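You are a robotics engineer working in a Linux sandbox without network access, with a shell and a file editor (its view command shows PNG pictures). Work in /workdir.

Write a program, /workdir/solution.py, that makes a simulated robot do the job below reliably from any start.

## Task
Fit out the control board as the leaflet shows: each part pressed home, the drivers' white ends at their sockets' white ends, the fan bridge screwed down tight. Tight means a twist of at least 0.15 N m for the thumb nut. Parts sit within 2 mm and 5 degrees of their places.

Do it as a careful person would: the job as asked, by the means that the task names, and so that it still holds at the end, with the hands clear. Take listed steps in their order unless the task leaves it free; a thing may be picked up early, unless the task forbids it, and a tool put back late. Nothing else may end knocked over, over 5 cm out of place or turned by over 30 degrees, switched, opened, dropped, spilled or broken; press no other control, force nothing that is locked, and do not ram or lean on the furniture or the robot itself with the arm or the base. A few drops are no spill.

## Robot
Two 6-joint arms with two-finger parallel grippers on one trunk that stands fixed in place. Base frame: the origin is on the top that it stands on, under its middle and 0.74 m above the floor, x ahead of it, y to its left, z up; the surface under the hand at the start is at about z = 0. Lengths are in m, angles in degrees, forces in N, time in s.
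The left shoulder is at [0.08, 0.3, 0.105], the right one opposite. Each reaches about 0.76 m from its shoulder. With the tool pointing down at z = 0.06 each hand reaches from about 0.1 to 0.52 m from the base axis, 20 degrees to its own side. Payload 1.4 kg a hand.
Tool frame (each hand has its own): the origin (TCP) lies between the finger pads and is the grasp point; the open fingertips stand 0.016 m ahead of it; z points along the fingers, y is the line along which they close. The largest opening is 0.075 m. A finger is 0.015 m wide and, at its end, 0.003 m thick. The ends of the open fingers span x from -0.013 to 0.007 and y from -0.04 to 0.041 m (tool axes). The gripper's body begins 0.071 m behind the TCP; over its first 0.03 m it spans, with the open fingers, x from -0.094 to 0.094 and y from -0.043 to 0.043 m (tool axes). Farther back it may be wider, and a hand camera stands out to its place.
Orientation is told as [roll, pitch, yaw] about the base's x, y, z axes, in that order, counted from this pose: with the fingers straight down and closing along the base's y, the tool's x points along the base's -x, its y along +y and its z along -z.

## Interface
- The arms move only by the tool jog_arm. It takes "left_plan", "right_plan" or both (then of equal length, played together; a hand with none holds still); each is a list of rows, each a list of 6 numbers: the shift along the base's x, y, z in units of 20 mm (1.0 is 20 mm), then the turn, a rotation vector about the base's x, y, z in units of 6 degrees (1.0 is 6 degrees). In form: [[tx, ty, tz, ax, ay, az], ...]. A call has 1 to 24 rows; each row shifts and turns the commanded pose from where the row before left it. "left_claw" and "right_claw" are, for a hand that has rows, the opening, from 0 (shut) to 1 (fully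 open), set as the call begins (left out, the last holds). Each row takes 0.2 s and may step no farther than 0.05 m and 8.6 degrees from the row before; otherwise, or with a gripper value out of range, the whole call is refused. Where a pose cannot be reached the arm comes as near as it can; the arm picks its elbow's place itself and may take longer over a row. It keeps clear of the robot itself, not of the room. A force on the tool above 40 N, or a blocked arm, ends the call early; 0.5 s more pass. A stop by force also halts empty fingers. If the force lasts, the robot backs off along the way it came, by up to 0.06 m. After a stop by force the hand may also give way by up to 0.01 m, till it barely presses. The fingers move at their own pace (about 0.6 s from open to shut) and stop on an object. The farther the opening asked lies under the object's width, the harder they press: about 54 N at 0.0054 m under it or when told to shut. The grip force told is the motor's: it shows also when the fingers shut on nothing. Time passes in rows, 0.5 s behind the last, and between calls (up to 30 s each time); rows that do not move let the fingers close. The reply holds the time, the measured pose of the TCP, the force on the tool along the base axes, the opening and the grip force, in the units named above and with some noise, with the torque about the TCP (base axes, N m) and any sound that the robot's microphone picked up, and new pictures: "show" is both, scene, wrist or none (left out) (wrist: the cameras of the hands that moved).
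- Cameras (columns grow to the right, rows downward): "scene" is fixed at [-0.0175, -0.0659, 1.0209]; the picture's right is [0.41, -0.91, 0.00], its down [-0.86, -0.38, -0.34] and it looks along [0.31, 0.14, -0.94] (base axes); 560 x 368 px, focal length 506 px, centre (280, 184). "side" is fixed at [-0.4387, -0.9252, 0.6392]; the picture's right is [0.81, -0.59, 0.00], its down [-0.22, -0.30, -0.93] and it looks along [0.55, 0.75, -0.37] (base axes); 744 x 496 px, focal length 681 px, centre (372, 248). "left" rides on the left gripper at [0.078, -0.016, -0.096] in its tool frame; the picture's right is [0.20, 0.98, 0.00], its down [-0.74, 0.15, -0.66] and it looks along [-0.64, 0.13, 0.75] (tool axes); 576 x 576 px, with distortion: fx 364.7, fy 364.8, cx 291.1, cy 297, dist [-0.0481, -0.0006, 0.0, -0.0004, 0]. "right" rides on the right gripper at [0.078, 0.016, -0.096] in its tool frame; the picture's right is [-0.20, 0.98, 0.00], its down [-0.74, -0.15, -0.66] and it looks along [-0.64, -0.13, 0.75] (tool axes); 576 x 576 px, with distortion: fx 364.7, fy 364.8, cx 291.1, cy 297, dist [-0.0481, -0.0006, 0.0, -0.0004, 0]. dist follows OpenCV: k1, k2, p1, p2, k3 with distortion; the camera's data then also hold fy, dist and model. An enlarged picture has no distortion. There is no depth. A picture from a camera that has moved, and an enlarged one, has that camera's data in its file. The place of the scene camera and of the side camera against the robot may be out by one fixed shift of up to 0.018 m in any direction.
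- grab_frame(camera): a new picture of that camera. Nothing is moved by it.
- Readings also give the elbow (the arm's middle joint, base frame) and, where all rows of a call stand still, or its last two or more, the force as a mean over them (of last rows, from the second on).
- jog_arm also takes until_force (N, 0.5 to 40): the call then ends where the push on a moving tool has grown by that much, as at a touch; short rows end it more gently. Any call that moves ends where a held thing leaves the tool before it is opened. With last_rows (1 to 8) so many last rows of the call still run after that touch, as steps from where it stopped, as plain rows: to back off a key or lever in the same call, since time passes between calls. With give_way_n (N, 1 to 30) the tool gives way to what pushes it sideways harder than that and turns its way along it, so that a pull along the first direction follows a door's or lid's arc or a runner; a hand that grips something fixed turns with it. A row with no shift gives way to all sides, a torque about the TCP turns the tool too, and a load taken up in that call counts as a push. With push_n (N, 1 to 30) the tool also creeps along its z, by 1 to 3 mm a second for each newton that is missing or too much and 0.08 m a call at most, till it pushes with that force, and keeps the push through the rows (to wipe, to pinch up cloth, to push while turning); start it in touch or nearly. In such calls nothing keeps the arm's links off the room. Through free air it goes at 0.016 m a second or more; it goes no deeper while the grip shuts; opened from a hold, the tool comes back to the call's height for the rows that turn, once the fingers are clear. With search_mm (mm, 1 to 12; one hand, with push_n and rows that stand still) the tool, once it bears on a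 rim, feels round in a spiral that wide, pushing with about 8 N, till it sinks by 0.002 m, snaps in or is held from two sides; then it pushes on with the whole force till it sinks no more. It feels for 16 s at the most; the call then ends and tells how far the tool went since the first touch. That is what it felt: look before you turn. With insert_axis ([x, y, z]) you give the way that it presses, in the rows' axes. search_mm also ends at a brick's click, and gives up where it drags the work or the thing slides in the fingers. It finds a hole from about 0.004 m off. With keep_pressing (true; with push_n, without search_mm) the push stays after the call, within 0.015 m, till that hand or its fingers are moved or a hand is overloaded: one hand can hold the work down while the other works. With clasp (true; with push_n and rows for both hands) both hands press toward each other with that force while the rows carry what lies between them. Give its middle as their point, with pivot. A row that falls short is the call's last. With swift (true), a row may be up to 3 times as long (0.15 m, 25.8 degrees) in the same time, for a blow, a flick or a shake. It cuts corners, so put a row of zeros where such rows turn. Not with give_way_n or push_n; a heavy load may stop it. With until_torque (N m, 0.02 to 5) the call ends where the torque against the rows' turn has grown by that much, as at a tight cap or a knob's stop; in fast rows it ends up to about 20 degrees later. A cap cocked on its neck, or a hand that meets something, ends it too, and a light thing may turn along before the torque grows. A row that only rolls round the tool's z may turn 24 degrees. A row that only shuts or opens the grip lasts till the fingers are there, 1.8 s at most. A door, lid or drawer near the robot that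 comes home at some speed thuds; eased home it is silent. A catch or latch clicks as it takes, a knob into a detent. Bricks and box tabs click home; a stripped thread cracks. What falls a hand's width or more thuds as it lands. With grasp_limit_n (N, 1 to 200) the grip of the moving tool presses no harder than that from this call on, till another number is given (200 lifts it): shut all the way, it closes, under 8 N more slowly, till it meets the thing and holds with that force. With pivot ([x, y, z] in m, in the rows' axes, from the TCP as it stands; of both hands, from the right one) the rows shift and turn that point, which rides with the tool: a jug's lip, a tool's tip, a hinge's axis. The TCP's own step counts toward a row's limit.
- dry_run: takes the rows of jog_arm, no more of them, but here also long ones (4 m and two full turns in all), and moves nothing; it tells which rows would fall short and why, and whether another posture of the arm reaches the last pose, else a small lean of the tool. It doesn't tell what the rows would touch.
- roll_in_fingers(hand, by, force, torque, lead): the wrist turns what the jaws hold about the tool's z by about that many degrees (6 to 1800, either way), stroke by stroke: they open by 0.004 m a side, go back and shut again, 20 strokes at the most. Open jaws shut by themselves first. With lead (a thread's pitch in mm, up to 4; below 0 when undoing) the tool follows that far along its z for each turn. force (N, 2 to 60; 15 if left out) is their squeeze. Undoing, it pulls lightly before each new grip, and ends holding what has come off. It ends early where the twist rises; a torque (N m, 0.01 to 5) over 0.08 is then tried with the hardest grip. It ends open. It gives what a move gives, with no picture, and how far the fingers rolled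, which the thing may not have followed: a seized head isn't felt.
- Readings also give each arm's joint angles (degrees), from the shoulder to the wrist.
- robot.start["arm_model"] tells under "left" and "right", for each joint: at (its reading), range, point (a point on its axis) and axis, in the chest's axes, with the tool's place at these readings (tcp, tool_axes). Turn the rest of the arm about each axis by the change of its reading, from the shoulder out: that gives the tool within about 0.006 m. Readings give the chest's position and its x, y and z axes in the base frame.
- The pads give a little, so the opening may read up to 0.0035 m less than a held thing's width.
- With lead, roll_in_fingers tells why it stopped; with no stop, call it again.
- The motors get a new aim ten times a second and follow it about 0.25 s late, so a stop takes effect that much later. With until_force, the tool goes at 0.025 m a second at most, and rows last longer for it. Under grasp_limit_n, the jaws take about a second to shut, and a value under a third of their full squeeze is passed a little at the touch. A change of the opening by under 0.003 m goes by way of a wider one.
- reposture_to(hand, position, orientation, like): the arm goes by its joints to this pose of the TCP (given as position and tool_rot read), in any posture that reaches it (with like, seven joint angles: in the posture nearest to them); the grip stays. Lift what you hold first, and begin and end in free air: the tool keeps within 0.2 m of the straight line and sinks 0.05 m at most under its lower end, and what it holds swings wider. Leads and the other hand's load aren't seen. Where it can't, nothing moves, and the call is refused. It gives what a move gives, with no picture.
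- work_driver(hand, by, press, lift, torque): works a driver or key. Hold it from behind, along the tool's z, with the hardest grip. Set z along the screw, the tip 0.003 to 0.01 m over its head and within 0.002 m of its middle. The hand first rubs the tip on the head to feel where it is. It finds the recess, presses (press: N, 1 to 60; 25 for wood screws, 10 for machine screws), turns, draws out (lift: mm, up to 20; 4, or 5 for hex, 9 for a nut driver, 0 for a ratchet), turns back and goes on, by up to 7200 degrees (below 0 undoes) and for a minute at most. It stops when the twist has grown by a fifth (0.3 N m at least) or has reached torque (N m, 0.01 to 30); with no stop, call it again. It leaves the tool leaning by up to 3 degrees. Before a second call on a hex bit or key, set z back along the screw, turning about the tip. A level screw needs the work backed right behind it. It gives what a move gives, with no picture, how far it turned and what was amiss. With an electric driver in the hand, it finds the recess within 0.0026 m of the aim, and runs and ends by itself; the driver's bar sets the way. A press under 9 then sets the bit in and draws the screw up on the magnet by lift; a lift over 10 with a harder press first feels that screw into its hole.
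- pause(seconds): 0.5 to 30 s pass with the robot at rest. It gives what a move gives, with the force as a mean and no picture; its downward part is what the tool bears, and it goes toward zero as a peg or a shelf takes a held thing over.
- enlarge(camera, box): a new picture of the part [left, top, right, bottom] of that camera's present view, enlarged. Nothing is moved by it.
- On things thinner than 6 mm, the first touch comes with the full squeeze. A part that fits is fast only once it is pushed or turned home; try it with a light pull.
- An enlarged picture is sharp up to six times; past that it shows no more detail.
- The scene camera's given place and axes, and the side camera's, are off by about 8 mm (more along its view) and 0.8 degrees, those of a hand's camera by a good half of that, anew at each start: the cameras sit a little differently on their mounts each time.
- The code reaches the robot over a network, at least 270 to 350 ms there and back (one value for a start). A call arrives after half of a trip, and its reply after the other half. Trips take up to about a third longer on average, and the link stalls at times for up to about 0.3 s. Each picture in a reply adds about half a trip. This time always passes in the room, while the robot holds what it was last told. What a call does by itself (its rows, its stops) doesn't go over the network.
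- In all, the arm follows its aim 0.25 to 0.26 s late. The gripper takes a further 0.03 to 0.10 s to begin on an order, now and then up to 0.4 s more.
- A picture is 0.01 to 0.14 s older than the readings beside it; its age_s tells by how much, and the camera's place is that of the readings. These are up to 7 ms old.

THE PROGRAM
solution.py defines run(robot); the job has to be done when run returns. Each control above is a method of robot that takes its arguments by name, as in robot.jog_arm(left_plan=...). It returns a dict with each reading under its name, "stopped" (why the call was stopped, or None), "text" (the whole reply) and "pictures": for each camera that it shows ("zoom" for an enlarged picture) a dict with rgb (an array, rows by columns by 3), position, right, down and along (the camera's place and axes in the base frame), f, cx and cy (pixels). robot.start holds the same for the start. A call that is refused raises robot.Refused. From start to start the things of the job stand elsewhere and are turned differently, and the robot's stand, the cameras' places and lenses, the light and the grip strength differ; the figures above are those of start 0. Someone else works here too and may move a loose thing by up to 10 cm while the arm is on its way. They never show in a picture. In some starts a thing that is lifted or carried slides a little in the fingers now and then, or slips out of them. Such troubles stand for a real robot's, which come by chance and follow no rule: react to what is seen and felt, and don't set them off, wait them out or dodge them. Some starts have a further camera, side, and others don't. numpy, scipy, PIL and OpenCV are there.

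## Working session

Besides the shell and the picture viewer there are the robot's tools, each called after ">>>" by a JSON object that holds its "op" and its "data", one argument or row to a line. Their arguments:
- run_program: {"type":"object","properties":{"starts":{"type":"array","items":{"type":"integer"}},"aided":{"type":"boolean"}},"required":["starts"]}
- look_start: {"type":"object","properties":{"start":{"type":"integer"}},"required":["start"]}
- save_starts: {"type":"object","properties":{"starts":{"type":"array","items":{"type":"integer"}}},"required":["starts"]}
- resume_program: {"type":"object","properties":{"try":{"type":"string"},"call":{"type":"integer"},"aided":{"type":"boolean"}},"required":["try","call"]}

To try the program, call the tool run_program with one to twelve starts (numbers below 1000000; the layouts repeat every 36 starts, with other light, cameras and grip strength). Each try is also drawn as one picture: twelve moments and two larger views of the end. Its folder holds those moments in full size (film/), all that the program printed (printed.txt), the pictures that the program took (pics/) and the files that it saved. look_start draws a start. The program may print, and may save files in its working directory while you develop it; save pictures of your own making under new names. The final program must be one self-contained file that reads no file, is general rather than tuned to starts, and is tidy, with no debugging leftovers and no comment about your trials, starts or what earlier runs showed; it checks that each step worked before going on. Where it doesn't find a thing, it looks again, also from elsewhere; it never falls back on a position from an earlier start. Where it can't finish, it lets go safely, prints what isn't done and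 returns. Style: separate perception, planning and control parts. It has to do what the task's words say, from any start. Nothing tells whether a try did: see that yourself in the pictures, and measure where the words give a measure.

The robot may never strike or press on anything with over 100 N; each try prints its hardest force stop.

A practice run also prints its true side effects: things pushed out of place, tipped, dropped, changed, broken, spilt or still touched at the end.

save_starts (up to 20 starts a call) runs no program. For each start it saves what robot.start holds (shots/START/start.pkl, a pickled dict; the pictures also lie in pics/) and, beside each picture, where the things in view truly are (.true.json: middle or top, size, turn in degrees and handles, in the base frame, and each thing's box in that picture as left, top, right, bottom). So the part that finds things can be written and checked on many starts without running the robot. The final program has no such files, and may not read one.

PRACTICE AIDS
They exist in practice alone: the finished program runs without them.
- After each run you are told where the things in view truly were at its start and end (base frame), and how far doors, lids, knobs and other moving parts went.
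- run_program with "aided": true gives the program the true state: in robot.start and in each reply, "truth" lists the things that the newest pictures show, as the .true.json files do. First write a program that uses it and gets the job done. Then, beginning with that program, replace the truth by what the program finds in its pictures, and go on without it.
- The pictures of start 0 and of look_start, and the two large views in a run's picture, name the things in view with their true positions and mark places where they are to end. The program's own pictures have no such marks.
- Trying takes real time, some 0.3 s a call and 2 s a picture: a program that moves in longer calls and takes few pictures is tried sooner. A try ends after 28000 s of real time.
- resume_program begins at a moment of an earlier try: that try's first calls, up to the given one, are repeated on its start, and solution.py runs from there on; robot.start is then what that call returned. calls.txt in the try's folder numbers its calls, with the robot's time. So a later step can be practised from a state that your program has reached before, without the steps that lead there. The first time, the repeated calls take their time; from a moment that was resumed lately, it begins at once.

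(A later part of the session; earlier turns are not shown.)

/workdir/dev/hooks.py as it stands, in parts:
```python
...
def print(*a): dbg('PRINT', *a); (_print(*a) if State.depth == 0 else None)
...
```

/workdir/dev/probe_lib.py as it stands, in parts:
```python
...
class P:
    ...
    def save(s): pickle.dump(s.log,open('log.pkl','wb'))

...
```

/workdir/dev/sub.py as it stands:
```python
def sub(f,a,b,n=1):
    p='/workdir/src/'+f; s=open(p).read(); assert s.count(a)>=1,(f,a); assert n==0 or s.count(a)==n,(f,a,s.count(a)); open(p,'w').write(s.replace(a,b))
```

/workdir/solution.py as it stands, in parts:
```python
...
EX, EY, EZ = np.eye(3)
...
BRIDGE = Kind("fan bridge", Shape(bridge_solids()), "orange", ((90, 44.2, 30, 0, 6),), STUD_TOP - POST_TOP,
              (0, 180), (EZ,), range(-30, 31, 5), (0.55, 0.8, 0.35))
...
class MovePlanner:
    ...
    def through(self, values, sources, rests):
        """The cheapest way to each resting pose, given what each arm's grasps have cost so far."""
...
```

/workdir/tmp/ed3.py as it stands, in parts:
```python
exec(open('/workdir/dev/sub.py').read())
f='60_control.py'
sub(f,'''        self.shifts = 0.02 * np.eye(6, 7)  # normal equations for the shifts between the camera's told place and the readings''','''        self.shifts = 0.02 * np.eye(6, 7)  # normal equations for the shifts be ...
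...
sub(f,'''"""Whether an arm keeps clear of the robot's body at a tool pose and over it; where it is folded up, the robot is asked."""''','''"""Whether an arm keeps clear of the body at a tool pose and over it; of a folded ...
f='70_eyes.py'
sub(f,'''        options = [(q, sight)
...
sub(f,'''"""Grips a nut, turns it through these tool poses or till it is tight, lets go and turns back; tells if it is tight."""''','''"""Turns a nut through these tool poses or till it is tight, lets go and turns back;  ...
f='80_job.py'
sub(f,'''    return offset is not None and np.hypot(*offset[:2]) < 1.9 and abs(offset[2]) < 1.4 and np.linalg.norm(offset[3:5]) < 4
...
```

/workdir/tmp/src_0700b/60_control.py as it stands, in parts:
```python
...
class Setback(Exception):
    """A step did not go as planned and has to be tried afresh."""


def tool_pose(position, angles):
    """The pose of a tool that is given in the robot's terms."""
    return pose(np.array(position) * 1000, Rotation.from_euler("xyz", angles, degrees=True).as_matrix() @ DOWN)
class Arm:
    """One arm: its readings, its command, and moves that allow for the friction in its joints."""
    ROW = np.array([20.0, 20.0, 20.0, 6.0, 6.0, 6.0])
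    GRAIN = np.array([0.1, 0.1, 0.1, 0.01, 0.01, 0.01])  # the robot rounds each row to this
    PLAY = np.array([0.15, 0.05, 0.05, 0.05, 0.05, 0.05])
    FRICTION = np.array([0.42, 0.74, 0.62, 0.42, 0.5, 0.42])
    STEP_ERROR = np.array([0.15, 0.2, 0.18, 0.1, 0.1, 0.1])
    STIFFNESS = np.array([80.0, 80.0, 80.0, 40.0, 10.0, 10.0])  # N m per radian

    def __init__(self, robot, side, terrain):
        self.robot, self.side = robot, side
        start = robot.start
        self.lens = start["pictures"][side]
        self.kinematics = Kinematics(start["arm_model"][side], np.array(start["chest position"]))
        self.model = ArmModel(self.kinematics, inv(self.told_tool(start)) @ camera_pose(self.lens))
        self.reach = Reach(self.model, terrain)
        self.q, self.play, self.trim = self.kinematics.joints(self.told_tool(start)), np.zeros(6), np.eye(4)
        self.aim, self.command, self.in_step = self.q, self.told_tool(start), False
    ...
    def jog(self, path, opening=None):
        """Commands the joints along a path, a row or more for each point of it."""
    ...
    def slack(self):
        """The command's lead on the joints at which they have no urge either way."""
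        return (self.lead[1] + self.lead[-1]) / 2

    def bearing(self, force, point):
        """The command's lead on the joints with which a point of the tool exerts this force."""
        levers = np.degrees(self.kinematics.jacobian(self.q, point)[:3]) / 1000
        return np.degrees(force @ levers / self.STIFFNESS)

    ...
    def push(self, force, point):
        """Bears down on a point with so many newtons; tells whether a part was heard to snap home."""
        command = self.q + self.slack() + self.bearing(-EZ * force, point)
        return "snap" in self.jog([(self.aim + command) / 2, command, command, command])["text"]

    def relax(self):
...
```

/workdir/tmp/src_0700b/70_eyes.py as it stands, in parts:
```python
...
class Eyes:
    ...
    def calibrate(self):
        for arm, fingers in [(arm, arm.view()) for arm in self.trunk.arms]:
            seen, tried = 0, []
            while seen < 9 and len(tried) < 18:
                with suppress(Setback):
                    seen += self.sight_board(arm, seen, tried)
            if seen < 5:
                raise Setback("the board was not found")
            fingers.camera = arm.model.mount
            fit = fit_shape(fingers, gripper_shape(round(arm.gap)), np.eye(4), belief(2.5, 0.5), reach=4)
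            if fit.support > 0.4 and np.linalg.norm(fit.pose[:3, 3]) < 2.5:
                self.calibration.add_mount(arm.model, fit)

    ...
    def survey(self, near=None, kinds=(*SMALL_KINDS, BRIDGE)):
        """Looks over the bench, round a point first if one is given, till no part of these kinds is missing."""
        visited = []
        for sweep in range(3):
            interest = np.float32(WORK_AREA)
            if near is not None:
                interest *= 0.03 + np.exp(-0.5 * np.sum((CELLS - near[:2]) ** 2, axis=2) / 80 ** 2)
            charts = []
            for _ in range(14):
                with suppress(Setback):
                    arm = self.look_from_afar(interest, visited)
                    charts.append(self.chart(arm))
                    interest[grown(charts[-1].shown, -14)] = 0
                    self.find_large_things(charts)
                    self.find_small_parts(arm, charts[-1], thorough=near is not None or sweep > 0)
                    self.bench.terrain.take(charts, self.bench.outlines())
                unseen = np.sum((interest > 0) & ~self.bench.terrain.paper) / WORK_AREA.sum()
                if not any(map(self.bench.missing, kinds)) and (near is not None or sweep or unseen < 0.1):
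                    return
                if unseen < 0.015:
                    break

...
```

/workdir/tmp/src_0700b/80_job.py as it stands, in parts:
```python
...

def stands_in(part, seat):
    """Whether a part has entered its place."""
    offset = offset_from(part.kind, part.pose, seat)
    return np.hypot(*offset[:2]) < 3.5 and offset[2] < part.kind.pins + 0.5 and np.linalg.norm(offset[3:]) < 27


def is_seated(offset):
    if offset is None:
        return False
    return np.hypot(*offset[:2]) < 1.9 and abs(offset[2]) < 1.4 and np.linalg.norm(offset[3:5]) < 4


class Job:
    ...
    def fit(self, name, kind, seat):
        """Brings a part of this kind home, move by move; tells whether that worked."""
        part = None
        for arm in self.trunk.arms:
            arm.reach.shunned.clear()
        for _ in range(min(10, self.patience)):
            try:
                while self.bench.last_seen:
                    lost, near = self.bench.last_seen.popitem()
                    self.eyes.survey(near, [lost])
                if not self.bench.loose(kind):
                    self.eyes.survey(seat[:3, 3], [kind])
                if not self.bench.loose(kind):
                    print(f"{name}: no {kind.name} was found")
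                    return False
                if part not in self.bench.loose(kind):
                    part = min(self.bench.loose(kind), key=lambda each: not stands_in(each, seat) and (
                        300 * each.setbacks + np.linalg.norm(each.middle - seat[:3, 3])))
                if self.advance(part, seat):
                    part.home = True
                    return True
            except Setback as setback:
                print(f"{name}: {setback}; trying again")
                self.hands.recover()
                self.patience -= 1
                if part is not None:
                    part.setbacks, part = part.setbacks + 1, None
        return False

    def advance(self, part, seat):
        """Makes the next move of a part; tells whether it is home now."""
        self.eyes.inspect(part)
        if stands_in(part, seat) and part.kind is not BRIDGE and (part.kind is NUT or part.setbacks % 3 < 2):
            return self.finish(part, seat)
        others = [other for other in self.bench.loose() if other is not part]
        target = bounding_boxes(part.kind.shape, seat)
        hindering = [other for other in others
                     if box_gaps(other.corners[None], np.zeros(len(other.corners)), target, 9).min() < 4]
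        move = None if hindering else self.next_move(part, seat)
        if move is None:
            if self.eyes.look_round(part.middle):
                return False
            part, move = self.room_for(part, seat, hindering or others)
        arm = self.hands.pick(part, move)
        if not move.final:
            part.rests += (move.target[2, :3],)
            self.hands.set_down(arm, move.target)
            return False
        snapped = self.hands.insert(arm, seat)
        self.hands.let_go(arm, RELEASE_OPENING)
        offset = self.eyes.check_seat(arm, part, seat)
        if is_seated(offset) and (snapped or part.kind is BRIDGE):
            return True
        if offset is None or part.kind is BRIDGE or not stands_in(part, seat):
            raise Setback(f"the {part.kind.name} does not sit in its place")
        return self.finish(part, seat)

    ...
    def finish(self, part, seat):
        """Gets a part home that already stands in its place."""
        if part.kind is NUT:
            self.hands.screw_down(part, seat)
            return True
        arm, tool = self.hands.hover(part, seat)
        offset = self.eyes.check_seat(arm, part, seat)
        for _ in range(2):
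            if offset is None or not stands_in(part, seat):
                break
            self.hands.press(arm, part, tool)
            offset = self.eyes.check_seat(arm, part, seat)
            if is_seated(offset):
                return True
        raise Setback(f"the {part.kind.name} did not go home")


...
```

```bash
cd /workdir; cat > tmp/z.py <<'EOF'
import glob,re,collections
import numpy as np
res=collections.defaultdict(list)
for d in sorted(glob.glob('runs/02[5-9]_*')+glob.glob('runs/03[01]_*')):
    try: L=open(d+'/debug.txt').read().splitlines()
    except: continue
    for i,l in enumerate(L):
        if 'advance -> True' in l:
            prev=[x for x in L[max(0,i-3):i] if 'check_seat' in x]
            if prev:
                m=re.search(r'check_seat \w+ ([a-z ]+)@.*-> \[(.*)\]',prev[-1])
                if m:
                    how='press' if any(' press ->' in x for x in L[i-6:i]) else 'insert'
                    v=np.array(m.group(2).split(),float)
                    res[m.group(1).split()[-1],how].append((v[2],d[5:]))
for k,v in res.items():
    z=np.array([a for a,b in v]); print(k,len(z),np.percentile(z,[0,25,50,75,90,100]).round(2),[ (a,b) for a,b in v if a>0.75 and k[0]!='nut'])
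EOF
python3 tmp/z.py; grep -n "plug" runs/031_start157/debug.txt | grep check_seat | cut -c1-150;  grep -n "driver" runs/031_start157/debug.txt | grep check_seat | cut -c1-150; grep -B3 -A2 "heard: snap" runs/031_start157/debug.txt | cut -c1-150 | head -70
```

```text
('driver', 'insert') 60 [-0.5  -0.2  -0.08  0.01  0.1   0.27] []
('fuse', 'press') 29 [-0.29  0.2   0.31  0.52  0.62  1.36] [(np.float64(1.36), '031_start167')]
('relay', 'insert') 15 [0.36 0.48 0.71 0.88 1.13 1.26] [(np.float64(0.85), '025_start65'), (np.float64(1.07), '028_start90'), (np.float64(0.82), '028_start96'), (np.float64(1.17), '028_start99'), (np.float64(0.89), '030_start136'), (np.float64(1.26), '031_start157'), (np.float64(0.87), '031_start167')]
('plug', 'insert') 30 [-0.46  0.08  0.26  0.44  0.62  1.16] [(np.float64(1.16), '030_start149')]
('bridge', 'insert') 14 [0.11 0.47 0.6  0.68 0.71 0.79] [(np.float64(0.79), '030_start120')]
('nut', 'insert') 28 [0.35 1.   1.14 1.25 1.42 2.78] []
('driver', 'press') 3 [-0.33 -0.3  -0.27 -0.14 -0.07 -0.02] []
('fuse', 'insert') 1 [0.97 0.97 0.97 0.97 0.97 0.97] [(np.float64(0.97), '028_start96')]
392: 590 1142    check_seat left plug@[303.  48.  28.] up[-0. -0.  1.] [303.8  48.1  25.6] -> [-0.02  0.38  0.34 -2.55  0.99 -0.42]  
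423: 625 1211    check_seat right plug@[303.  17.  28.] up[ 0. -0.  1.] [303.4  16.1  25.6] -> [-0.05  0.05  0.44  0.32 -0.07  0.25]  
48: 108  257    check_seat left blue driver@[361.  25.  29.] up[-0.  0.  1.] [361.5  24.5  24.1] -> [-0.29 -0.06  0.25  0.24 -1.63 -0.23]  
95: 174  388    check_seat right blue driver@[361.  -5.  29.] up[0. 0. 1.] [361.2  -5.5  24.1] -> [-0.18  0.03 -0.02 -0.04 -0.55  1.02]  
123: 207  453    check_seat left blue driver@[360. -36.  28.] up[-0. -0.  1.] [360.8 -35.5  24.1] -> [-0.29  0.22 -0.04  0.49  0.21 -0.37]  
153: 252  537    check_seat left gold driver@[360. -66.  29.] up[-0. -0.  1.] [360.5 -65.5  24.1] -> [ 0.11 -0.02  0.02 -0.02 -1.17  0.46]  
  99  243     line_up left [361.5  24.5  24.1] -> None part-seat [ 0.3 -0.3  9.9 -0.4 -1.  -0.1] F[ 5.  -3.7  3. ] gap 13.8 q3 75 
 102  248     lower 47.21 -> None part-seat [-0.7  0.3  5.3  0.1 -0.4 -0.1] F[0.4 0.2 3.2] gap 13.8 
 103  250     push 10 [360.84  24.78  29.35] -> False part-seat [-1.   0.7  2.9  0.2 -0.3 -0. ] F[ 0.6 -0.7  8. ] gap 13.8 
 104  252       [jog_arm] heard: snap
 104  252     push 16 [360.5  25.2  27. ] -> True part-seat [-1.   1.  -2.2  0.5 -0.  -0.1] F[ 1.1 -1.2 12.2] gap 13.8 
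 105  253    insert -> True  
--
 164  372     line_up right [361.2  -5.5  24.1] -> None part-seat [ 0.3  0.8 10.7  0.7 -2.1  1. ] F[-3.7 -3.1 -0.3] gap 13.8 q3 73 
 168  379     lower 47.90 -> None part-seat [-0.3  0.4  4.4 -0.  -1.3  1.1] F[0.  0.6 3.3] gap 13.8 
 169  381     push 10 [360.91  -5.15  28.48] -> False part-seat [-0.8  0.2  2.2 -0.2 -1.1  1.2] F[2.1 1.6 8.8] gap 13.8 
 170  382       [jog_arm] heard: snap
 170  382     push 16 [360.38  -5.34  26.26] -> True part-seat [-1.2 -0.1 -3.3 -0.6 -0.6  1.2] F[-2.7 -1.7 10.6] gap 13.8 
 171  384    insert -> True  
--
 198  439     line_up left [360.8 -35.5  24.1] -> None part-seat [ 0.3 -0.4 10.4 -0.3 -0.3 -0.4] F[-1.6  1.6 -1.5] gap 19.2 q3 67 
 201  444     lower 45.11 -> None part-seat [-0.6  0.   5.3  0.1  0.2 -0.5] F[-2.   2.8  1.6] gap 19.2 
 202  446     push 10 [360.24 -35.54  29.44] -> False part-seat [-1.   0.2  3.2  0.2  0.4 -0.4] F[-1.  -0.8  7.7] gap 19.2 
 203  448       [jog_arm] heard: snap
 203  448     push 16 [359.81 -35.36  27.3 ] -> True part-seat [-1.2  0.6 -2.7  0.7  0.8 -0.5] F[-4.   2.5 11.2] gap 19.2 
 204  449    insert -> True  
--
 242  522     line_up left [360.5 -65.5  24.1] -> None part-seat [ 0.2  0.   7.3 -0.1  0.2  0.5] F[ 4.  -5.3  1.3] gap 14.1 q3 57 
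 246  529     lower 45.52 -> None part-seat [-0.  -0.1  5.1  0.2  0.5  0.6] F[-4.3  4.   1. ] gap 14.1 
 247  530     push 10 [360.47 -65.65  29.2 ] -> False part-seat [-0.8  0.6  1.6  0.4  0.6  0.6] F[-6.6  6.5  3.8] gap 14.1 
 248  532       [jog_arm] heard: snap
 248  532     push 16 [359.71 -64.99  25.74] -> True part-seat [-1.   0.6 -2.7  0.4  0.7  0.5] F[-0.4  0.3 13.3] gap 14.1 
 249  534    insert -> True  
--
 424  846     lower 56.54 -> None z 56.5 F[-0.2 -1.3  0.9] gap 11.1 
 425  848     push 10 [302.02 -16.98  40.46] -> False z 55.2 F[-1.3 -1.   6.9] gap 11.1 
 426  849     push 16 [301.66 -16.99  39.15] -> False z 52.9 F[-0.6 -0.1 12.4] gap 11.1 
 427  851       [jog_arm] heard: snap
 427  851     push 22 [301.7  -17.2   36.88] -> True z 49.0 F[ 1.   0.7 17. ] gap 11.1 
 429  855    press -> True  
--
 492  969     lower 56.41 -> None z 55.7 F[-2.7 -2.2 -0.1] gap 11.1 
 493  970     push 10 [302.56 -49.12  39.71] -> False z 55.1 F[0.2 2.1 7.8] gap 11.1 
 494  972     push 16 [302.43 -48.51  39.09] -> False z 53.6 F[-1.1 -1.7 10.4] gap 11.1 
 495  974       [jog_arm] heard: snap
 495  974     push 22 [301.56 -48.17  37.64] -> True z 49.8 F[ 3.   3.4 19.3] gap 11.1 
 497  977    press -> True  
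--
 538 1047     push 10 [301.95 -85.98  33.25] -> False part-seat [-0.9  1.2  4.6  0.2  0.5 -0.3] F[1.8 1.9 7.7] gap 14.4 
 539 1049     push 16 [301.38 -84.65  31.16] -> False part-seat [-1.1  1.8  2.9  0.4  0.6 -0.4] F[ 0.8 -0.8 10.9] gap 14.4 
 540 1051     push 22 [301.17 -84.11  29.54] -> False part-seat [-1.2  2.9 -0.2  0.3  0.8 -0.3] F[ 2.4  2.1 16.7] gap 14.4 
 541 1052       [jog_arm] heard: snap
 541 1052     push 27 [301.1  -83.04  26.4 ] -> True part-seat [-1.5  3.5 -4.9  0.2  1.2 -0.4] F[ 0.8  0.4 19.2] gap 14.4 
 542 1054    insert -> True  
--
 581 1129     line_up left [303.8  48.1  25.6] -> None part-seat [ 1.1 -0.3 11.3  0.8  0.3 -0.5] F[0.1 0.1 0.7] gap 10.8 q3 132 
 584 1134     lower 47.33 -> None part-seat [-0.2  0.1  5.1  1.2  1.2 -0.5] F[-3.4  2.1  2.5] gap 10.8 
 585 1135     push 10 [303.6   48.18  30.72] -> False part-seat [-0.3  1.5  2.   1.5  1.  -0.4] F[-0.4  1.3 10.7] gap 10.8 
 586 1137       [jog_arm] heard: snap
 586 1137     push 16 [303.44  49.56  27.56] -> True part-seat [-1.   1.8 -3.2  1.6  1.1 -0.5] F[-1.   2.1 16. ] gap 10.8 
 587 1138    insert -> True  
--
 618 1201     lower 51.31 -> None part-seat [ 0.4 -0.1  6.5  0.3  0.  -0.1] F[-1.1 -2.4  1.8] gap 16.2 
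 619 1202     push 10 [303.85  15.95  32.15] -> False part-seat [ 0.  -0.1  4.2  0.2  0.2 -0.1] F[1.3 1.3 8. ] gap 16.2 
 620 1204     push 16 [303.44  15.98  29.83] -> False part-seat [-0.2 -0.3  1.  -0.1  0.4 -0. ] F[-1.  -0.5 12. ] gap 16.2 
 621 1206       [jog_arm] heard: snap
 621 1206     push 22 [303.21  15.83  26.61] -> True part-seat [-0.3 -0.5 -3.9 -0.4  0.8 -0.1] F[ 1.2  0.9 18.7] gap 16.2 
 622 1207    insert -> True  
```

```bash
cd /workdir; cat > tmp/ed4.py <<'EOF'
exec(open('/workdir/dev/sub.py').read())
f='60_control.py'
sub(f,'''        """Bears down on a point with so many newtons; tells whether a part was heard to snap home."""
        command = self.q + self.slack() + self.bearing(-EZ * force, point)
        return "snap" in self.jog([(self.aim + command) / 2, command, command, command])["text"]
''','''        """Bears down on a point with so many newtons; tells whether a part snapped in, and then follows through."""
        command = self.q + self.slack() + self.bearing(-EZ * force, point)
        snapped = "snap" in self.jog([(self.aim + command) / 2, command, command, command])["text"]
        if snapped:
            self.push(min(force, self.FOLLOW_THROUGH), point)
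        return snapped
''')
sub(f,'''    STIFFNESS = np.array([80.0, 80.0, 80.0, 40.0, 10.0, 10.0])  # N m per radian
''','''    STIFFNESS = np.array([80.0, 80.0, 80.0, 40.0, 10.0, 10.0])  # N m per radian
    FOLLOW_THROUGH = 22.0  # N
''')
sub(f,'''    """A step did not go as planned and has to be tried afresh."""
''','''    """A step did not go as planned and has to be tried afresh."""


MISHAPS = (Setback, ValueError, cv2.error)  # the last two come of a fit or a plan that has nothing to work on
''')
f='70_eyes.py'
sub(f,'''                with suppress(Setback):
                    seen += self.sight_board''','''                with suppress(*MISHAPS):
                    seen += self.sight_board''')
sub(f,'''            for _ in range(14):
                with suppress(Setback):''','''            for _ in range(14):
                with suppress(*MISHAPS):''')
f='80_job.py'
sub(f,'''            except Setback as setback:
                print(f"{name}: {setback}; trying again")''','''            except MISHAPS as mishap:
                print(f"{name}: {mishap}; trying again")''')
sub(f,'''    except Setback as setback:
        print(f"Stopped: {setback}")''','''    except MISHAPS as mishap:
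        print(f"Stopped: {mishap}")''')
EOF
python3 tmp/ed4.py; awk 'length>120 {print FILENAME": "FNR": "length}' src/*.py; dev/build.sh; python3 dev/lint.py; python3 -c "
import numpy as np, cv2; print(issubclass(np.linalg.LinAlgError, ValueError), issubclass(cv2.error, Exception))
import solution; print(solution.MISHAPS)"; grep -n "open(\|print(\|#" solution.py | grep -v "# ===" | cut -c1-150; cp solution.py tmp/solution_0750.py
```

```text
2828 solution.py
unused []
undefined ['mishap', 'refusal']
material ground
True True
(<class 'solution.Setback'>, <class 'ValueError'>, <class 'cv2.error'>)
27:# Geometry
111:        # An edge is: two corners, two faces, and whether the surface is smooth across it.
205:# Kinematics
284:# Models of the things
286:# A part's frame has its origin in the plane on which it sits when home, z up, -y to the front.
287:# The board's frame has its origin on the printed face, x to the right and y to the back.
289:MATERIALS = {  # colour, rank of brightness; the first stands for whatever lies behind a shape
451:# The leaflet's steps in their order: what goes where on the board.
462:# Sections of a finger in the tool's frame: z, back and front x, inner and outer y beyond half the opening.
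483:# Perception: pictures and fitting shapes to them
749:# Perception: where the board, the hands and their cameras truly are
919:# Perception: the parts and what else lies about
1037:# Perception: maps of the bench
1295:# Planning: free space, routes and viewpoints
1499:# Planning: grasps, and setting a part down to grasp it anew
1769:# Control: the arms
1776:MISHAPS = (Setback, ValueError, cv2.error)  # the last two come of a fit or a plan that has nothing to work on
1787:    GRAIN = np.array([0.1, 0.1, 0.1, 0.01, 0.01, 0.01])  # the robot rounds each row to this
1791:    STIFFNESS = np.array([80.0, 80.0, 80.0, 40.0, 10.0, 10.0])  # N m per radian
1792:    FOLLOW_THROUGH = 22.0  # N
1804:        self.load, self.held, self.gripped = None, np.eye(4), 0.0  # the part in the fingers, its pose there, their gap
1805:        self.shifts = 0.02 * np.eye(6, 7)  # normal equations for the shifts between told camera places and readings
1808:    # Readings
1883:    # Commands
2092:# Control: taking the hands' cameras to where they see what is needed
2102:    # The arms and the board
2148:    # The whole bench
2259:    # One part
2370:# Control: taking parts, setting them down and putting them home
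2375:NUT_TWIST = 0.28  # N m as read, mean of two readings; friction in the wrist takes a little of it
2392:    # Taking and setting down
2496:    # Putting home
2635:    # After a setback
2669:# The job
2691:        self.patience = 30  # setbacks after which the job is given up
2717:                    print(f"{name}: no {kind.name} was found")
2726:                print(f"{name}: {mishap}; trying again")
2822:        print(f"Stopped: {mishap}")
2828:        print("Not done: " + ", ".join(job.undone) if job.undone else "The board is fitted out.")
```

>>> {"op": "run_program", "data": {
  "starts": [194,187,210,215]
}}

```text
start 194: the program ran to its end; ended at 2090 s after 969 calls; force stops 0; side effects: none; picture: runs/032_start194/film.png
truly, at the start (base frame, m): fan bridge middle [0.403, 0.238, 0.008], turned -90.0 degrees; stepper driver middle [0.348, 0.3, 0.012], turned -46.0 degrees; stepper driver middle [0.18, 0.16, 0.012], turned 31.0 degrees; stepper driver middle [0.226, 0.211, 0.008], turned -130.0 degrees; stepper driver middle [0.313, 0.17, 0.017], turned -83.0 degrees; terminal plug middle [0.267, -0.055, 0.009], turned -178.0 degrees; terminal plug middle [0.442, -0.264, 0.012], turned -160.0 degrees; blade fuse middle [0.185, -0.061, 0.002], turned -1.0 degrees; blade fuse middle [0.192, 0.007, 0.002], turned 62.0 degrees; plug-in relay middle [0.472, -0.325, 0.017], turned 130.0 degrees; thumb nut middle [0.277, -0.11, 0.011], turned -99.0 degrees; thumb nut middle [0.413, -0.157, 0.011], turned -65.0 degrees; parts stand middle [0.29, -0.23, 0.008], turned -90.0 degrees; antistatic pad middle [0.29, 0.2, 0.003], turned -90.0 degrees; magnifying glass middle [0.57, 0.33, 0.009], turned 176.0 degrees; turntable platter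 middle [0.408, 0.465, 0.018], turned 20.0 degrees
truly, at the end (base frame, m): fan bridge middle [0.376, -0.014, 0.054], turned 90.0 degrees; stepper driver middle [0.377, -0.03, 0.029], turned -89.0 degrees; stepper driver middle [0.377, 0.03, 0.029], turned -89.0 degrees; stepper driver middle [0.377, 0.0, 0.029], turned -90.0 degrees; stepper driver middle [0.377, -0.06, 0.029], turned -90.0 degrees; terminal plug middle [0.319, 0.053, 0.029], turned -91.0 degrees; terminal plug middle [0.319, 0.021, 0.029], turned -90.0 degrees; blade fuse middle [0.319, -0.012, 0.028], turned 90.0 degrees; blade fuse middle [0.319, -0.045, 0.028], turned 90.0 degrees; plug-in relay middle [0.319, -0.081, 0.035], turned -90.0 degrees; thumb nut middle [0.377, 0.061, 0.063], turned -48.0 degrees; thumb nut middle [0.377, -0.091, 0.063], turned -92.0 degrees; planet gear middle [0.258, 0.401, 0.007], turned -24.0 degrees; scrap tray middle [0.275, -0.42, 0.014], turned -90.0 degrees; planet gear middle [0.276, 0.476, 0.007], turned -46.0 degrees; new hotend middle [0.268, -0.527, 0.011], turned -96.0 degrees
15 A fuse: the blue fuse was not gripped; trying again
15 A fuse: the blue fuse is not where it was; trying again
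10 A fuse: the red fuse could not be lined up; trying again
The board is fitted out.

start 187: the program ran to its end; ended at 1869 s after 824 calls; force stops 0; side effects: none; picture: runs/032_start187/film.png
truly, at the start (base frame, m): fan bridge middle [0.432, 0.255, 0.008], turned -89.0 degrees; stepper driver middle [0.467, 0.123, 0.012], turned 61.0 degrees; stepper driver middle [0.211, -0.054, 0.012], turned -152.0 degrees; stepper driver middle [0.219, 0.202, 0.017], turned -78.0 degrees; stepper driver middle [0.354, 0.127, 0.012], turned -54.0 degrees; terminal plug middle [0.284, -0.192, 0.012], turned -109.0 degrees; terminal plug middle [0.409, -0.139, 0.012], turned -150.0 degrees; blade fuse middle [0.471, -0.048, 0.002], turned -85.0 degrees; blade fuse middle [0.434, 0.077, 0.002], turned 44.0 degrees; plug-in relay middle [0.192, -0.126, 0.008], turned 180.0 degrees; thumb nut middle [0.467, 0.003, 0.011], turned -120.0 degrees; thumb nut middle [0.441, -0.263, 0.011], turned 16.0 degrees; magnifying glass middle [0.57, 0.33, 0.009], turned 176.0 degrees; turntable platter middle [0.408, 0.465, 0.018], turned 20.0 degrees; planet gear middle [0.258, 0.401, 0.007], turned -24.0 degrees; antistatic pad middle [0.235, 0.227, 0.003], turned -74.0 degrees
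truly, at the end (base frame, m): fan bridge middle [0.376, -0.014, 0.054], turned 90.0 degrees; stepper driver middle [0.377, 0.03, 0.029], turned -90.0 degrees; stepper driver middle [0.377, 0.0, 0.029], turned -90.0 degrees; stepper driver middle [0.377, -0.03, 0.029], turned -91.0 degrees; stepper driver middle [0.377, -0.06, 0.029], turned -90.0 degrees; terminal plug middle [0.319, 0.021, 0.029], turned -91.0 degrees; terminal plug middle [0.319, 0.053, 0.029], turned -90.0 degrees; blade fuse middle [0.319, -0.012, 0.028], turned 90.0 degrees; blade fuse middle [0.319, -0.045, 0.028], turned 90.0 degrees; plug-in relay middle [0.319, -0.081, 0.035], turned -90.0 degrees; thumb nut middle [0.377, 0.061, 0.063], turned -140.0 degrees; thumb nut middle [0.377, -0.091, 0.063], turned 85.0 degrees; scrap tray middle [0.275, -0.42, 0.014], turned -90.0 degrees; planet gear middle [0.258, 0.401, 0.007], turned -24.0 degrees; planet gear middle [0.276, 0.476, 0.007], turned -46.0 degrees; new hotend middle [0.268, -0.527, 0.011], turned -96.0 degrees
The board is fitted out.

start 210: the program ran to its end; ended at 1931 s after 885 calls; force stops 0; side effects: none; picture: runs/032_start210/film.png
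truly, at the start (base frame, m): fan bridge middle [0.416, 0.278, 0.008], turned 91.0 degrees; stepper driver middle [0.303, 0.33, 0.012], turned -105.0 degrees; stepper driver middle [0.209, 0.186, 0.017], turned 127.0 degrees; stepper driver middle [0.318, 0.271, 0.012], turned -20.0 degrees; stepper driver middle [0.227, 0.138, 0.008], turned 51.0 degrees; terminal plug middle [0.213, -0.214, 0.012], turned -92.0 degrees; terminal plug middle [0.336, -0.204, 0.012], turned 4.0 degrees; blade fuse middle [0.249, -0.063, 0.002], turned -97.0 degrees; blade fuse middle [0.247, 0.077, 0.002], turned 71.0 degrees; plug-in relay middle [0.487, -0.274, 0.011], turned -138.0 degrees; thumb nut middle [0.462, 0.013, 0.011], turned 103.0 degrees; thumb nut middle [0.384, -0.354, 0.011], turned -153.0 degrees; parts stand middle [0.417, -0.241, 0.008], turned -94.0 degrees; magnifying glass middle [0.57, 0.33, 0.009], turned 176.0 degrees; turntable platter middle [0.408, 0.465, 0.018], turned 20.0 degrees; scrap tray middle [0.275, -0.42, 0.014], turned -90.0 degrees
truly, at the end (base frame, m): fan bridge middle [0.376, -0.016, 0.054], turned -90.0 degrees; stepper driver middle [0.377, -0.03, 0.029], turned -90.0 degrees; stepper driver middle [0.377, 0.03, 0.029], turned -91.0 degrees; stepper driver middle [0.377, 0.0, 0.029], turned -90.0 degrees; stepper driver middle [0.377, -0.06, 0.029], turned -90.0 degrees; terminal plug middle [0.319, 0.021, 0.029], turned -91.0 degrees; terminal plug middle [0.319, 0.053, 0.029], turned -90.0 degrees; blade fuse middle [0.319, -0.012, 0.03], turned 90.0 degrees; blade fuse middle [0.319, -0.045, 0.028], turned 90.0 degrees; plug-in relay middle [0.319, -0.081, 0.035], turned -90.0 degrees; thumb nut middle [0.377, 0.061,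 0.063], turned 69.0 degrees; thumb nut middle [0.377, -0.091, 0.063], turned 152.0 degrees; scrap tray middle [0.275, -0.42, 0.014], turned -90.0 degrees; planet gear middle [0.258, 0.401, 0.007], turned -24.0 degrees; planet gear middle [0.276, 0.476, 0.007], turned -46.0 degrees; new hotend middle [0.268, -0.527, 0.011], turned -96.0 degrees
10 A fuse: the red fuse sits badly in the fingers; trying again
The board is fitted out.

start 215: the program ran to its end; ended at 1847 s after 854 calls; force stops 0; side effects: none; picture: runs/032_start215/film.png
truly, at the start (base frame, m): fan bridge middle [0.312, 0.303, 0.008], turned -178.0 degrees; stepper driver middle [0.323, 0.228, 0.017], turned -82.0 degrees; stepper driver middle [0.307, 0.19, 0.017], turned 65.0 degrees; stepper driver middle [0.17, 0.135, 0.012], turned 16.0 degrees; stepper driver middle [0.332, 0.14, 0.017], turned -24.0 degrees; terminal plug middle [0.282, -0.265, 0.012], turned -149.0 degrees; terminal plug middle [0.444, -0.067, 0.012], turned -152.0 degrees; blade fuse middle [0.243, 0.081, 0.002], turned -125.0 degrees; blade fuse middle [0.415, -0.308, 0.002], turned 107.0 degrees; plug-in relay middle [0.13, -0.063, 0.012], turned 170.0 degrees; thumb nut middle [0.429, 0.144, 0.011], turned 59.0 degrees; thumb nut middle [0.246, 0.007, 0.011], turned -20.0 degrees; antistatic pad middle [0.301, 0.197, 0.003], turned -86.0 degrees; magnifying glass middle [0.57, 0.33, 0.009], turned 176.0 degrees; turntable platter middle [0.408, 0.465, 0.018], turned 20.0 degrees; planet gear middle [0.258, 0.401, 0.007], turned -24.0 degrees
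truly, at the end (base frame, m): fan bridge middle [0.377, -0.016, 0.054], turned 90.0 degrees; stepper driver middle [0.377, 0.0, 0.029], turned -90.0 degrees; stepper driver middle [0.377, 0.03, 0.029], turned -89.0 degrees; stepper driver middle [0.377, -0.03, 0.029], turned -90.0 degrees; stepper driver middle [0.377, -0.06, 0.029], turned -90.0 degrees; terminal plug middle [0.319, 0.021, 0.029], turned -90.0 degrees; terminal plug middle [0.319, 0.053, 0.029], turned -89.0 degrees; blade fuse middle [0.319, -0.012, 0.028], turned 90.0 degrees; blade fuse middle [0.319, -0.045, 0.028], turned 90.0 degrees; plug-in relay middle [0.319, -0.081, 0.035], turned -89.0 degrees; thumb nut middle [0.377, 0.061, 0.063], turned -105.0 degrees; thumb nut middle [0.377, -0.091, 0.063], turned -63.0 degrees; scrap tray middle [0.275, -0.42, 0.014], turned -90.0 degrees; planet gear middle [0.258, 0.401, 0.007], turned -24.0 degrees; planet gear middle [0.276, 0.476, 0.007], turned -46.0 degrees; new hotend middle [0.268, -0.527, 0.011], turned -96.0 degrees
The board is fitted out.
```

```bash
cd /workdir; ls runs/032_start210; head -5 runs/032_start210/calls.txt | cut -c1-300; grep -n -i "snap" runs/032_start210/calls.txt | cut -c1-200 | head -20; ls runs/032_start210/pics | wc -l; ls runs/032_start210/pics | head -5
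```

```text
calls.txt
film
film.png
pics
printed.txt
solution.py
1 0.2 s enlarge
2 0.7 s enlarge
3 1.9 s reposture_to
4 4.6 s jog_arm
5 5.7 s reposture_to
376
000_left.json
000_left.png
000_right.json
000_right.png
000_scene.json
```

```bash
cd /workdir; ls runs/032_start210/pics | grep png | tr '\n' ' ' | cut -c1-3000; echo; cat runs/032_start210/pics/100_zoom.json 2>/dev/null; python3 - <<'EOF'
from PIL import Image, ImageDraw
import glob
fs=sorted(glob.glob('runs/032_start210/pics/*zoom*.png'))
print(len(fs))
sel=fs[60:125]
W=13; im=Image.new('RGB',(W*120,((len(sel)+W-1)//W)*120))
for i,f in enumerate(sel):
    t=Image.open(f).convert('RGB').resize((120,120)); ImageDraw.Draw(t).text((2,2),f.split('/')[-1][:4],fill='yellow'); im.paste(t,(i%W*120,i//W*120))
im.save('tmp/v.png')
EOF
```

```text
000_left.png 000_right.png 000_scene.png 000_side.png 001_zoom.png 002_zoom.png 008_zoom.png 011_zoom.png 014_zoom.png 017_zoom.png 019_zoom.png 022_zoom.png 024_zoom.png 027_zoom.png 031_zoom.png 035_zoom.png 038_zoom.png 041_zoom.png 045_zoom.png 048_zoom.png 052_zoom.png 055_zoom.png 057_zoom.png 061_zoom.png 064_zoom.png 065_zoom.png 066_zoom.png 067_zoom.png 068_zoom.png 069_zoom.png 071_zoom.png 075_zoom.png 076_zoom.png 077_zoom.png 080_zoom.png 081_zoom.png 083_zoom.png 084_zoom.png 086_zoom.png 090_zoom.png 091_zoom.png 096_zoom.png 099_zoom.png 102_zoom.png 107_zoom.png 115_zoom.png 119_zoom.png 127_zoom.png 129_zoom.png 141_zoom.png 143_zoom.png 146_zoom.png 154_zoom.png 157_zoom.png 161_zoom.png 163_zoom.png 175_zoom.png 177_zoom.png 182_zoom.png 192_zoom.png 194_zoom.png 201_zoom.png 204_zoom.png 210_zoom.png 216_zoom.png 219_zoom.png 222_zoom.png 232_zoom.png 234_zoom.png 244_zoom.png 246_zoom.png 249_zoom.png 258_zoom.png 260_zoom.png 263_zoom.png 265_zoom.png 278_zoom.png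 280_zoom.png 281_zoom.png 287_zoom.png 288_zoom.png 298_zoom.png 302_zoom.png 307_zoom.png 309_zoom.png 320_zoom.png 324_zoom.png 325_zoom.png 327_zoom.png 328_zoom.png 338_zoom.png 342_zoom.png 350_zoom.png 352_zoom.png 364_zoom.png 369_zoom.png 379_zoom.png 382_zoom.png 393_zoom.png 395_zoom.png 399_zoom.png 401_zoom.png 410_zoom.png 412_zoom.png 426_zoom.png 429_zoom.png 431_zoom.png 433_zoom.png 441_zoom.png 444_zoom.png 452_zoom.png 454_zoom.png 457_zoom.png 465_zoom.png 468_zoom.png 472_zoom.png 482_zoom.png 484_zoom.png 496_zoom.png 498_zoom.png 500_zoom.png 507_zoom.png 509_zoom.png 517_zoom.png 523_zoom.png 525_zoom.png 536_zoom.png 538_zoom.png 543_zoom.png 550_zoom.png 552_zoom.png 556_zoom.png 558_zoom.png 570_zoom.png 573_zoom.png 576_zoom.png 579_zoom.png 587_zoom.png 589_zoom.png 598_zoom.png 601_zoom.png 613_zoom.png 616_zoom.png 626_zoom.png 631_zoom.png 641_zoom.png 643_zoom.png 646_zoom.png 651_zoom.png 653_zoom.png 659_zoom.png 661_zoom.png 665_zoom.png 673_zoom.png 675_zoom.png 680_zoom.png 684_zoom.png 688_zoom.png 690_zoom.png 699_zoom.png 707_zoom.png 715_zoom.png 724_zoom.png 732_zoom.png 740_zoom.png 755_zoom.png 769_zoom.png 784_zoom.png 793_zoom.png 797_zoom.png 799_zoom.png 805_zoom.png 807_zoom.png 814_zoom.png 816_zoom.png 820_zoom.png 824_zoom.png 826_zoom.png 835_zoom.png 843_zoom.png 852_zoom.png 861_zoom.png 875_zoom.png 890_zoom.png 906_zoom.png 921_zoom.png 935_zoom.png 945_zoom.png 

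184
```

View /workdir/tmp/v.png

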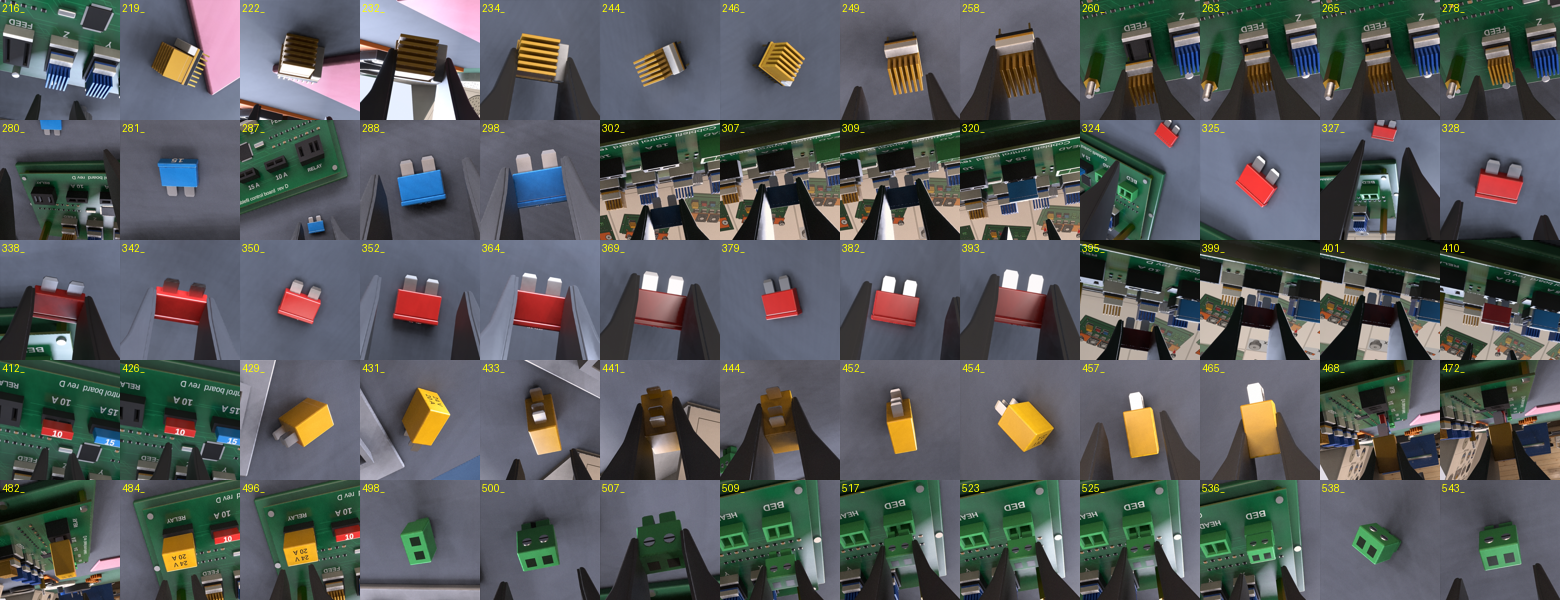

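```bash
cd /workdir; cat runs/032_start210/pics/426_zoom.json | cut -c1-600; echo; sed -n '/^def find_in_seat/,/^def /p' src/45_parts.py; sed -n '/^class View/,/def on_level/p' src/30_fit.py; sed -n '/^def camera_pose/,/^$/p' src/*.py; grep -n "^FUSE_X\|^DRIVER_X\|FRONT_ROW\b.*=\|BOARD_HEIGHT.*=" src/20_models.py | head; python3 -c "
from PIL import Image
im=Image.new('RGB',(1500,500))
for i,n in enumerate(('320','426','496')): im.paste(Image.open(f'runs/032_start210/pics/{n}_zoom.png').convert('RGB').resize((500,500)),(500*i,0))
im.save('tmp/v.png')"
```

```text
{"position": [0.2426, -0.0584, 0.1825], "right": [-0.1976, 0.9802, 0.0063], "down": [0.7637, 0.1499, 0.6279], "along": [0.6146, 0.1289, -0.7783], "f": 1220.1, "cx": 284.6, "cy": 552.3, "age_s": 0.025}

def find_in_seat(view, kind, seat, blockers):
    """Fits a part that stands in its place, home or not; if it fits badly, it may be cocked."""
    starts = [shifted(seat, EZ * share * kind.pins) for share in (0, 0.4, 0.8)]
    fits = [fit_shape(view, kind.shape, start, belief((0.5, 0.5, 3), 3), 2.5, blockers) for start in starts]
    if max(fit.support for fit in fits) < 0.7:
        for start, axis in itertools.product(starts[1:], (EX, -EX, EY, -EY)):
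            cocked = start @ pose(-EZ * kind.pins, rot(axis * min(14, 180 / kind.shape.reach))) @ pose(EZ * kind.pins)
            fits.append(fit_shape(view, kind.shape, cocked, belief((1, 1, 2), 6), 2.5, blockers))
    return max(fits, key=lambda fit: fit.evidence)
class View:
    """An undistorted picture and the pose of the camera that took it."""

    def __init__(self, picture, camera):
        self.rgb = picture["rgb"].astype(np.float32)
        self.f, self.centre = float(picture["f"]), np.array([picture["cx"], picture["cy"]], float) - 0.5
        self.camera = camera
        self.size = np.array(self.rgb.shape[1::-1])
        self._blurred = {}

    def blurred(self, sigma):
        if sigma not in self._blurred:
            self._blurred[sigma] = cv2.GaussianBlur(self.rgb, (0, 0), sigma)
        return self._blurred[sigma]

    def pixels(self, points):
        local = apply(inv(self.camera), points)
        return self.centre + self.f * local[..., :2] / np.maximum(local[..., 2:], 1.0)

    def depth(self, point):
        return float(apply(inv(self.camera), point)[2])

    def slopes(self, pixels):
        return (pixels - self.centre) / self.f

    def rays(self, pixels):
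        slopes = self.slopes(np.asarray(pixels, float))
        return np.concatenate([slopes, np.ones_like(slopes[..., :1])], -1) @ self.camera[:3, :3].T

    def on_level(self, pixels, height):
def camera_pose(picture):
    axes = np.column_stack([picture[k] for k in ("right", "down", "along")])
    return pose(np.array(picture["position"]) * 1000, Rotation.from_matrix(axes).as_matrix())

21:BOARD_HEIGHT = 15.6
22:DRIVER_X, PLUG_X, FUSE_X, RELAY_X, POST_X = (-45, -15, 15, 45), (-68, -36), (-3, 30), 66, (-76, 76)
23:BACK_ROW, FRONT_ROW = 30, -28
101:              block(0, 3, 196, 124, -BOARD_HEIGHT, 6 - BOARD_HEIGHT, "pcb", radius=2)]
```

View /workdir/tmp/v.png

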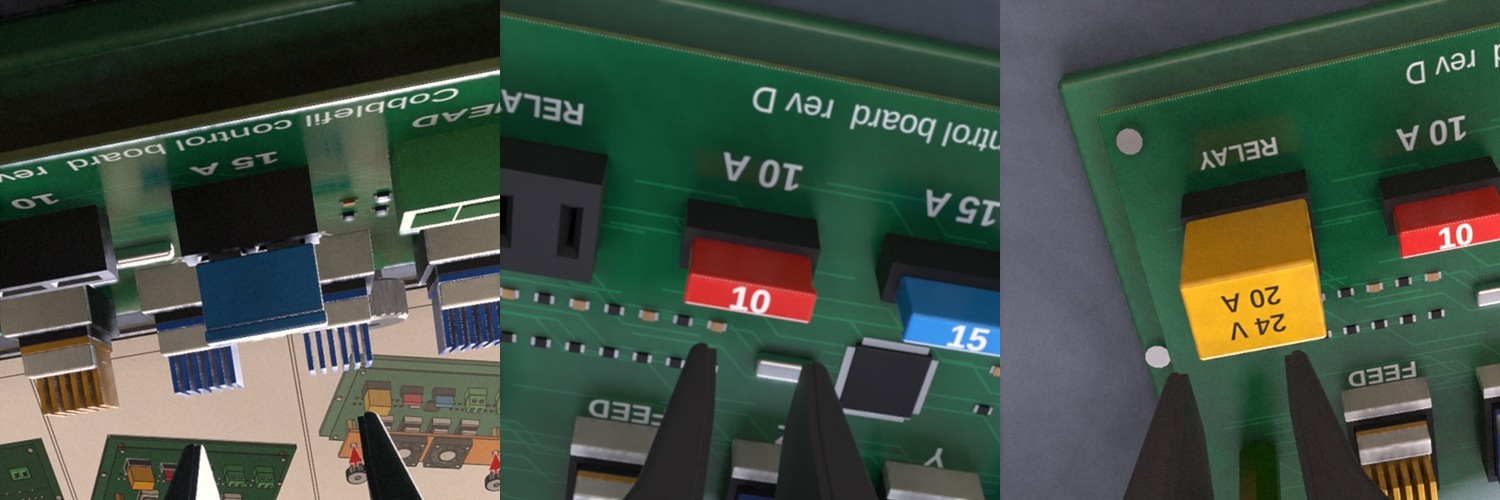

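```bash
cd /workdir; cat > tmp/ed5.py <<'EOF'
exec(open('/workdir/dev/sub.py').read())
f='80_job.py'
sub(f,'''def stands_in(part, seat):''','''FLUSH, NEARLY_FLUSH = 0.8, 1.4  # how high a part may seem to stand over its place


def stands_in(part, seat):''')
sub(f,'''def is_seated(offset):
    if offset is None:
        return False
    return np.hypot(*offset[:2]) < 1.9 and abs(offset[2]) < 1.4 and np.linalg.norm(offset[3:5]) < 4
''','''def is_seated(offset, height):
    if offset is None:
        return False
    return np.hypot(*offset[:2]) < 1.9 and -NEARLY_FLUSH < offset[2] < height and np.linalg.norm(offset[3:5]) < 4
''')
sub(f,'''        if is_seated(offset) and (snapped or part.kind is BRIDGE):
''','''        if is_seated(offset, NEARLY_FLUSH) if part.kind is BRIDGE else snapped and is_seated(offset, FLUSH):
''')
sub(f,'''        for _ in range(2):
            if offset is None or not stands_in(part, seat):''','''        for height in (FLUSH, NEARLY_FLUSH):
            if offset is None or not stands_in(part, seat):''')
sub(f,'''            if is_seated(offset):
''','''            if is_seated(offset, height):
''')
EOF
python3 tmp/ed5.py; grep -n "is_seated" src/*.py dev/hooks.py; awk 'length>120 {print FILENAME": "FNR": "length}' src/*.py; dev/build.sh; python3 dev/lint.py; sed -n 1,24p src/80_job.py; cp solution.py tmp/solution_0830.py
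```

```text
src/80_job.py:16:def is_seated(offset, height):
src/80_job.py:93:        if is_seated(offset, NEARLY_FLUSH) if part.kind is BRIDGE else snapped and is_seated(offset, FLUSH):
src/80_job.py:150:            if is_seated(offset, height):
2831 solution.py
unused []
undefined ['mishap', 'refusal']
material ground


# ======================================================================================
# The job
# ======================================================================================

FLUSH, NEARLY_FLUSH = 0.8, 1.4  # how high a part may seem to stand over its place


def stands_in(part, seat):
    """Whether a part has entered its place."""
    offset = offset_from(part.kind, part.pose, seat)
    return np.hypot(*offset[:2]) < 3.5 and offset[2] < part.kind.pins + 0.5 and np.linalg.norm(offset[3:]) < 27


def is_seated(offset, height):
    if offset is None:
        return False
    return np.hypot(*offset[:2]) < 1.9 and -NEARLY_FLUSH < offset[2] < height and np.linalg.norm(offset[3:5]) < 4


class Job:
    def __init__(self, robot):
        self.bench = Bench()
```

```bash
cd /workdir; python3 - <<'EOF'
exec(open('/workdir/dev/sub.py').read())
sub('80_job.py','if is_seated(offset, NEARLY_FLUSH) if part.kind is BRIDGE else snapped and is_seated(offset, FLUSH):','if snapped and is_seated(offset, FLUSH) or part.kind is BRIDGE and is_seated(offset, NEARLY_FLUSH):')
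sub('80_job.py','''def is_seated(offset, height):
''','''def is_seated(offset, height):
    """Whether a part with this offset from its place, if it was seen, sits square in it and lower than a height."""
''')
EOF
awk 'length>120 {print FILENAME": "FNR": "length}' src/*.py; dev/build.sh; cp solution.py tmp/solution_0830.py; cp -r src tmp/src_0830
```

```text
2832 solution.py
```

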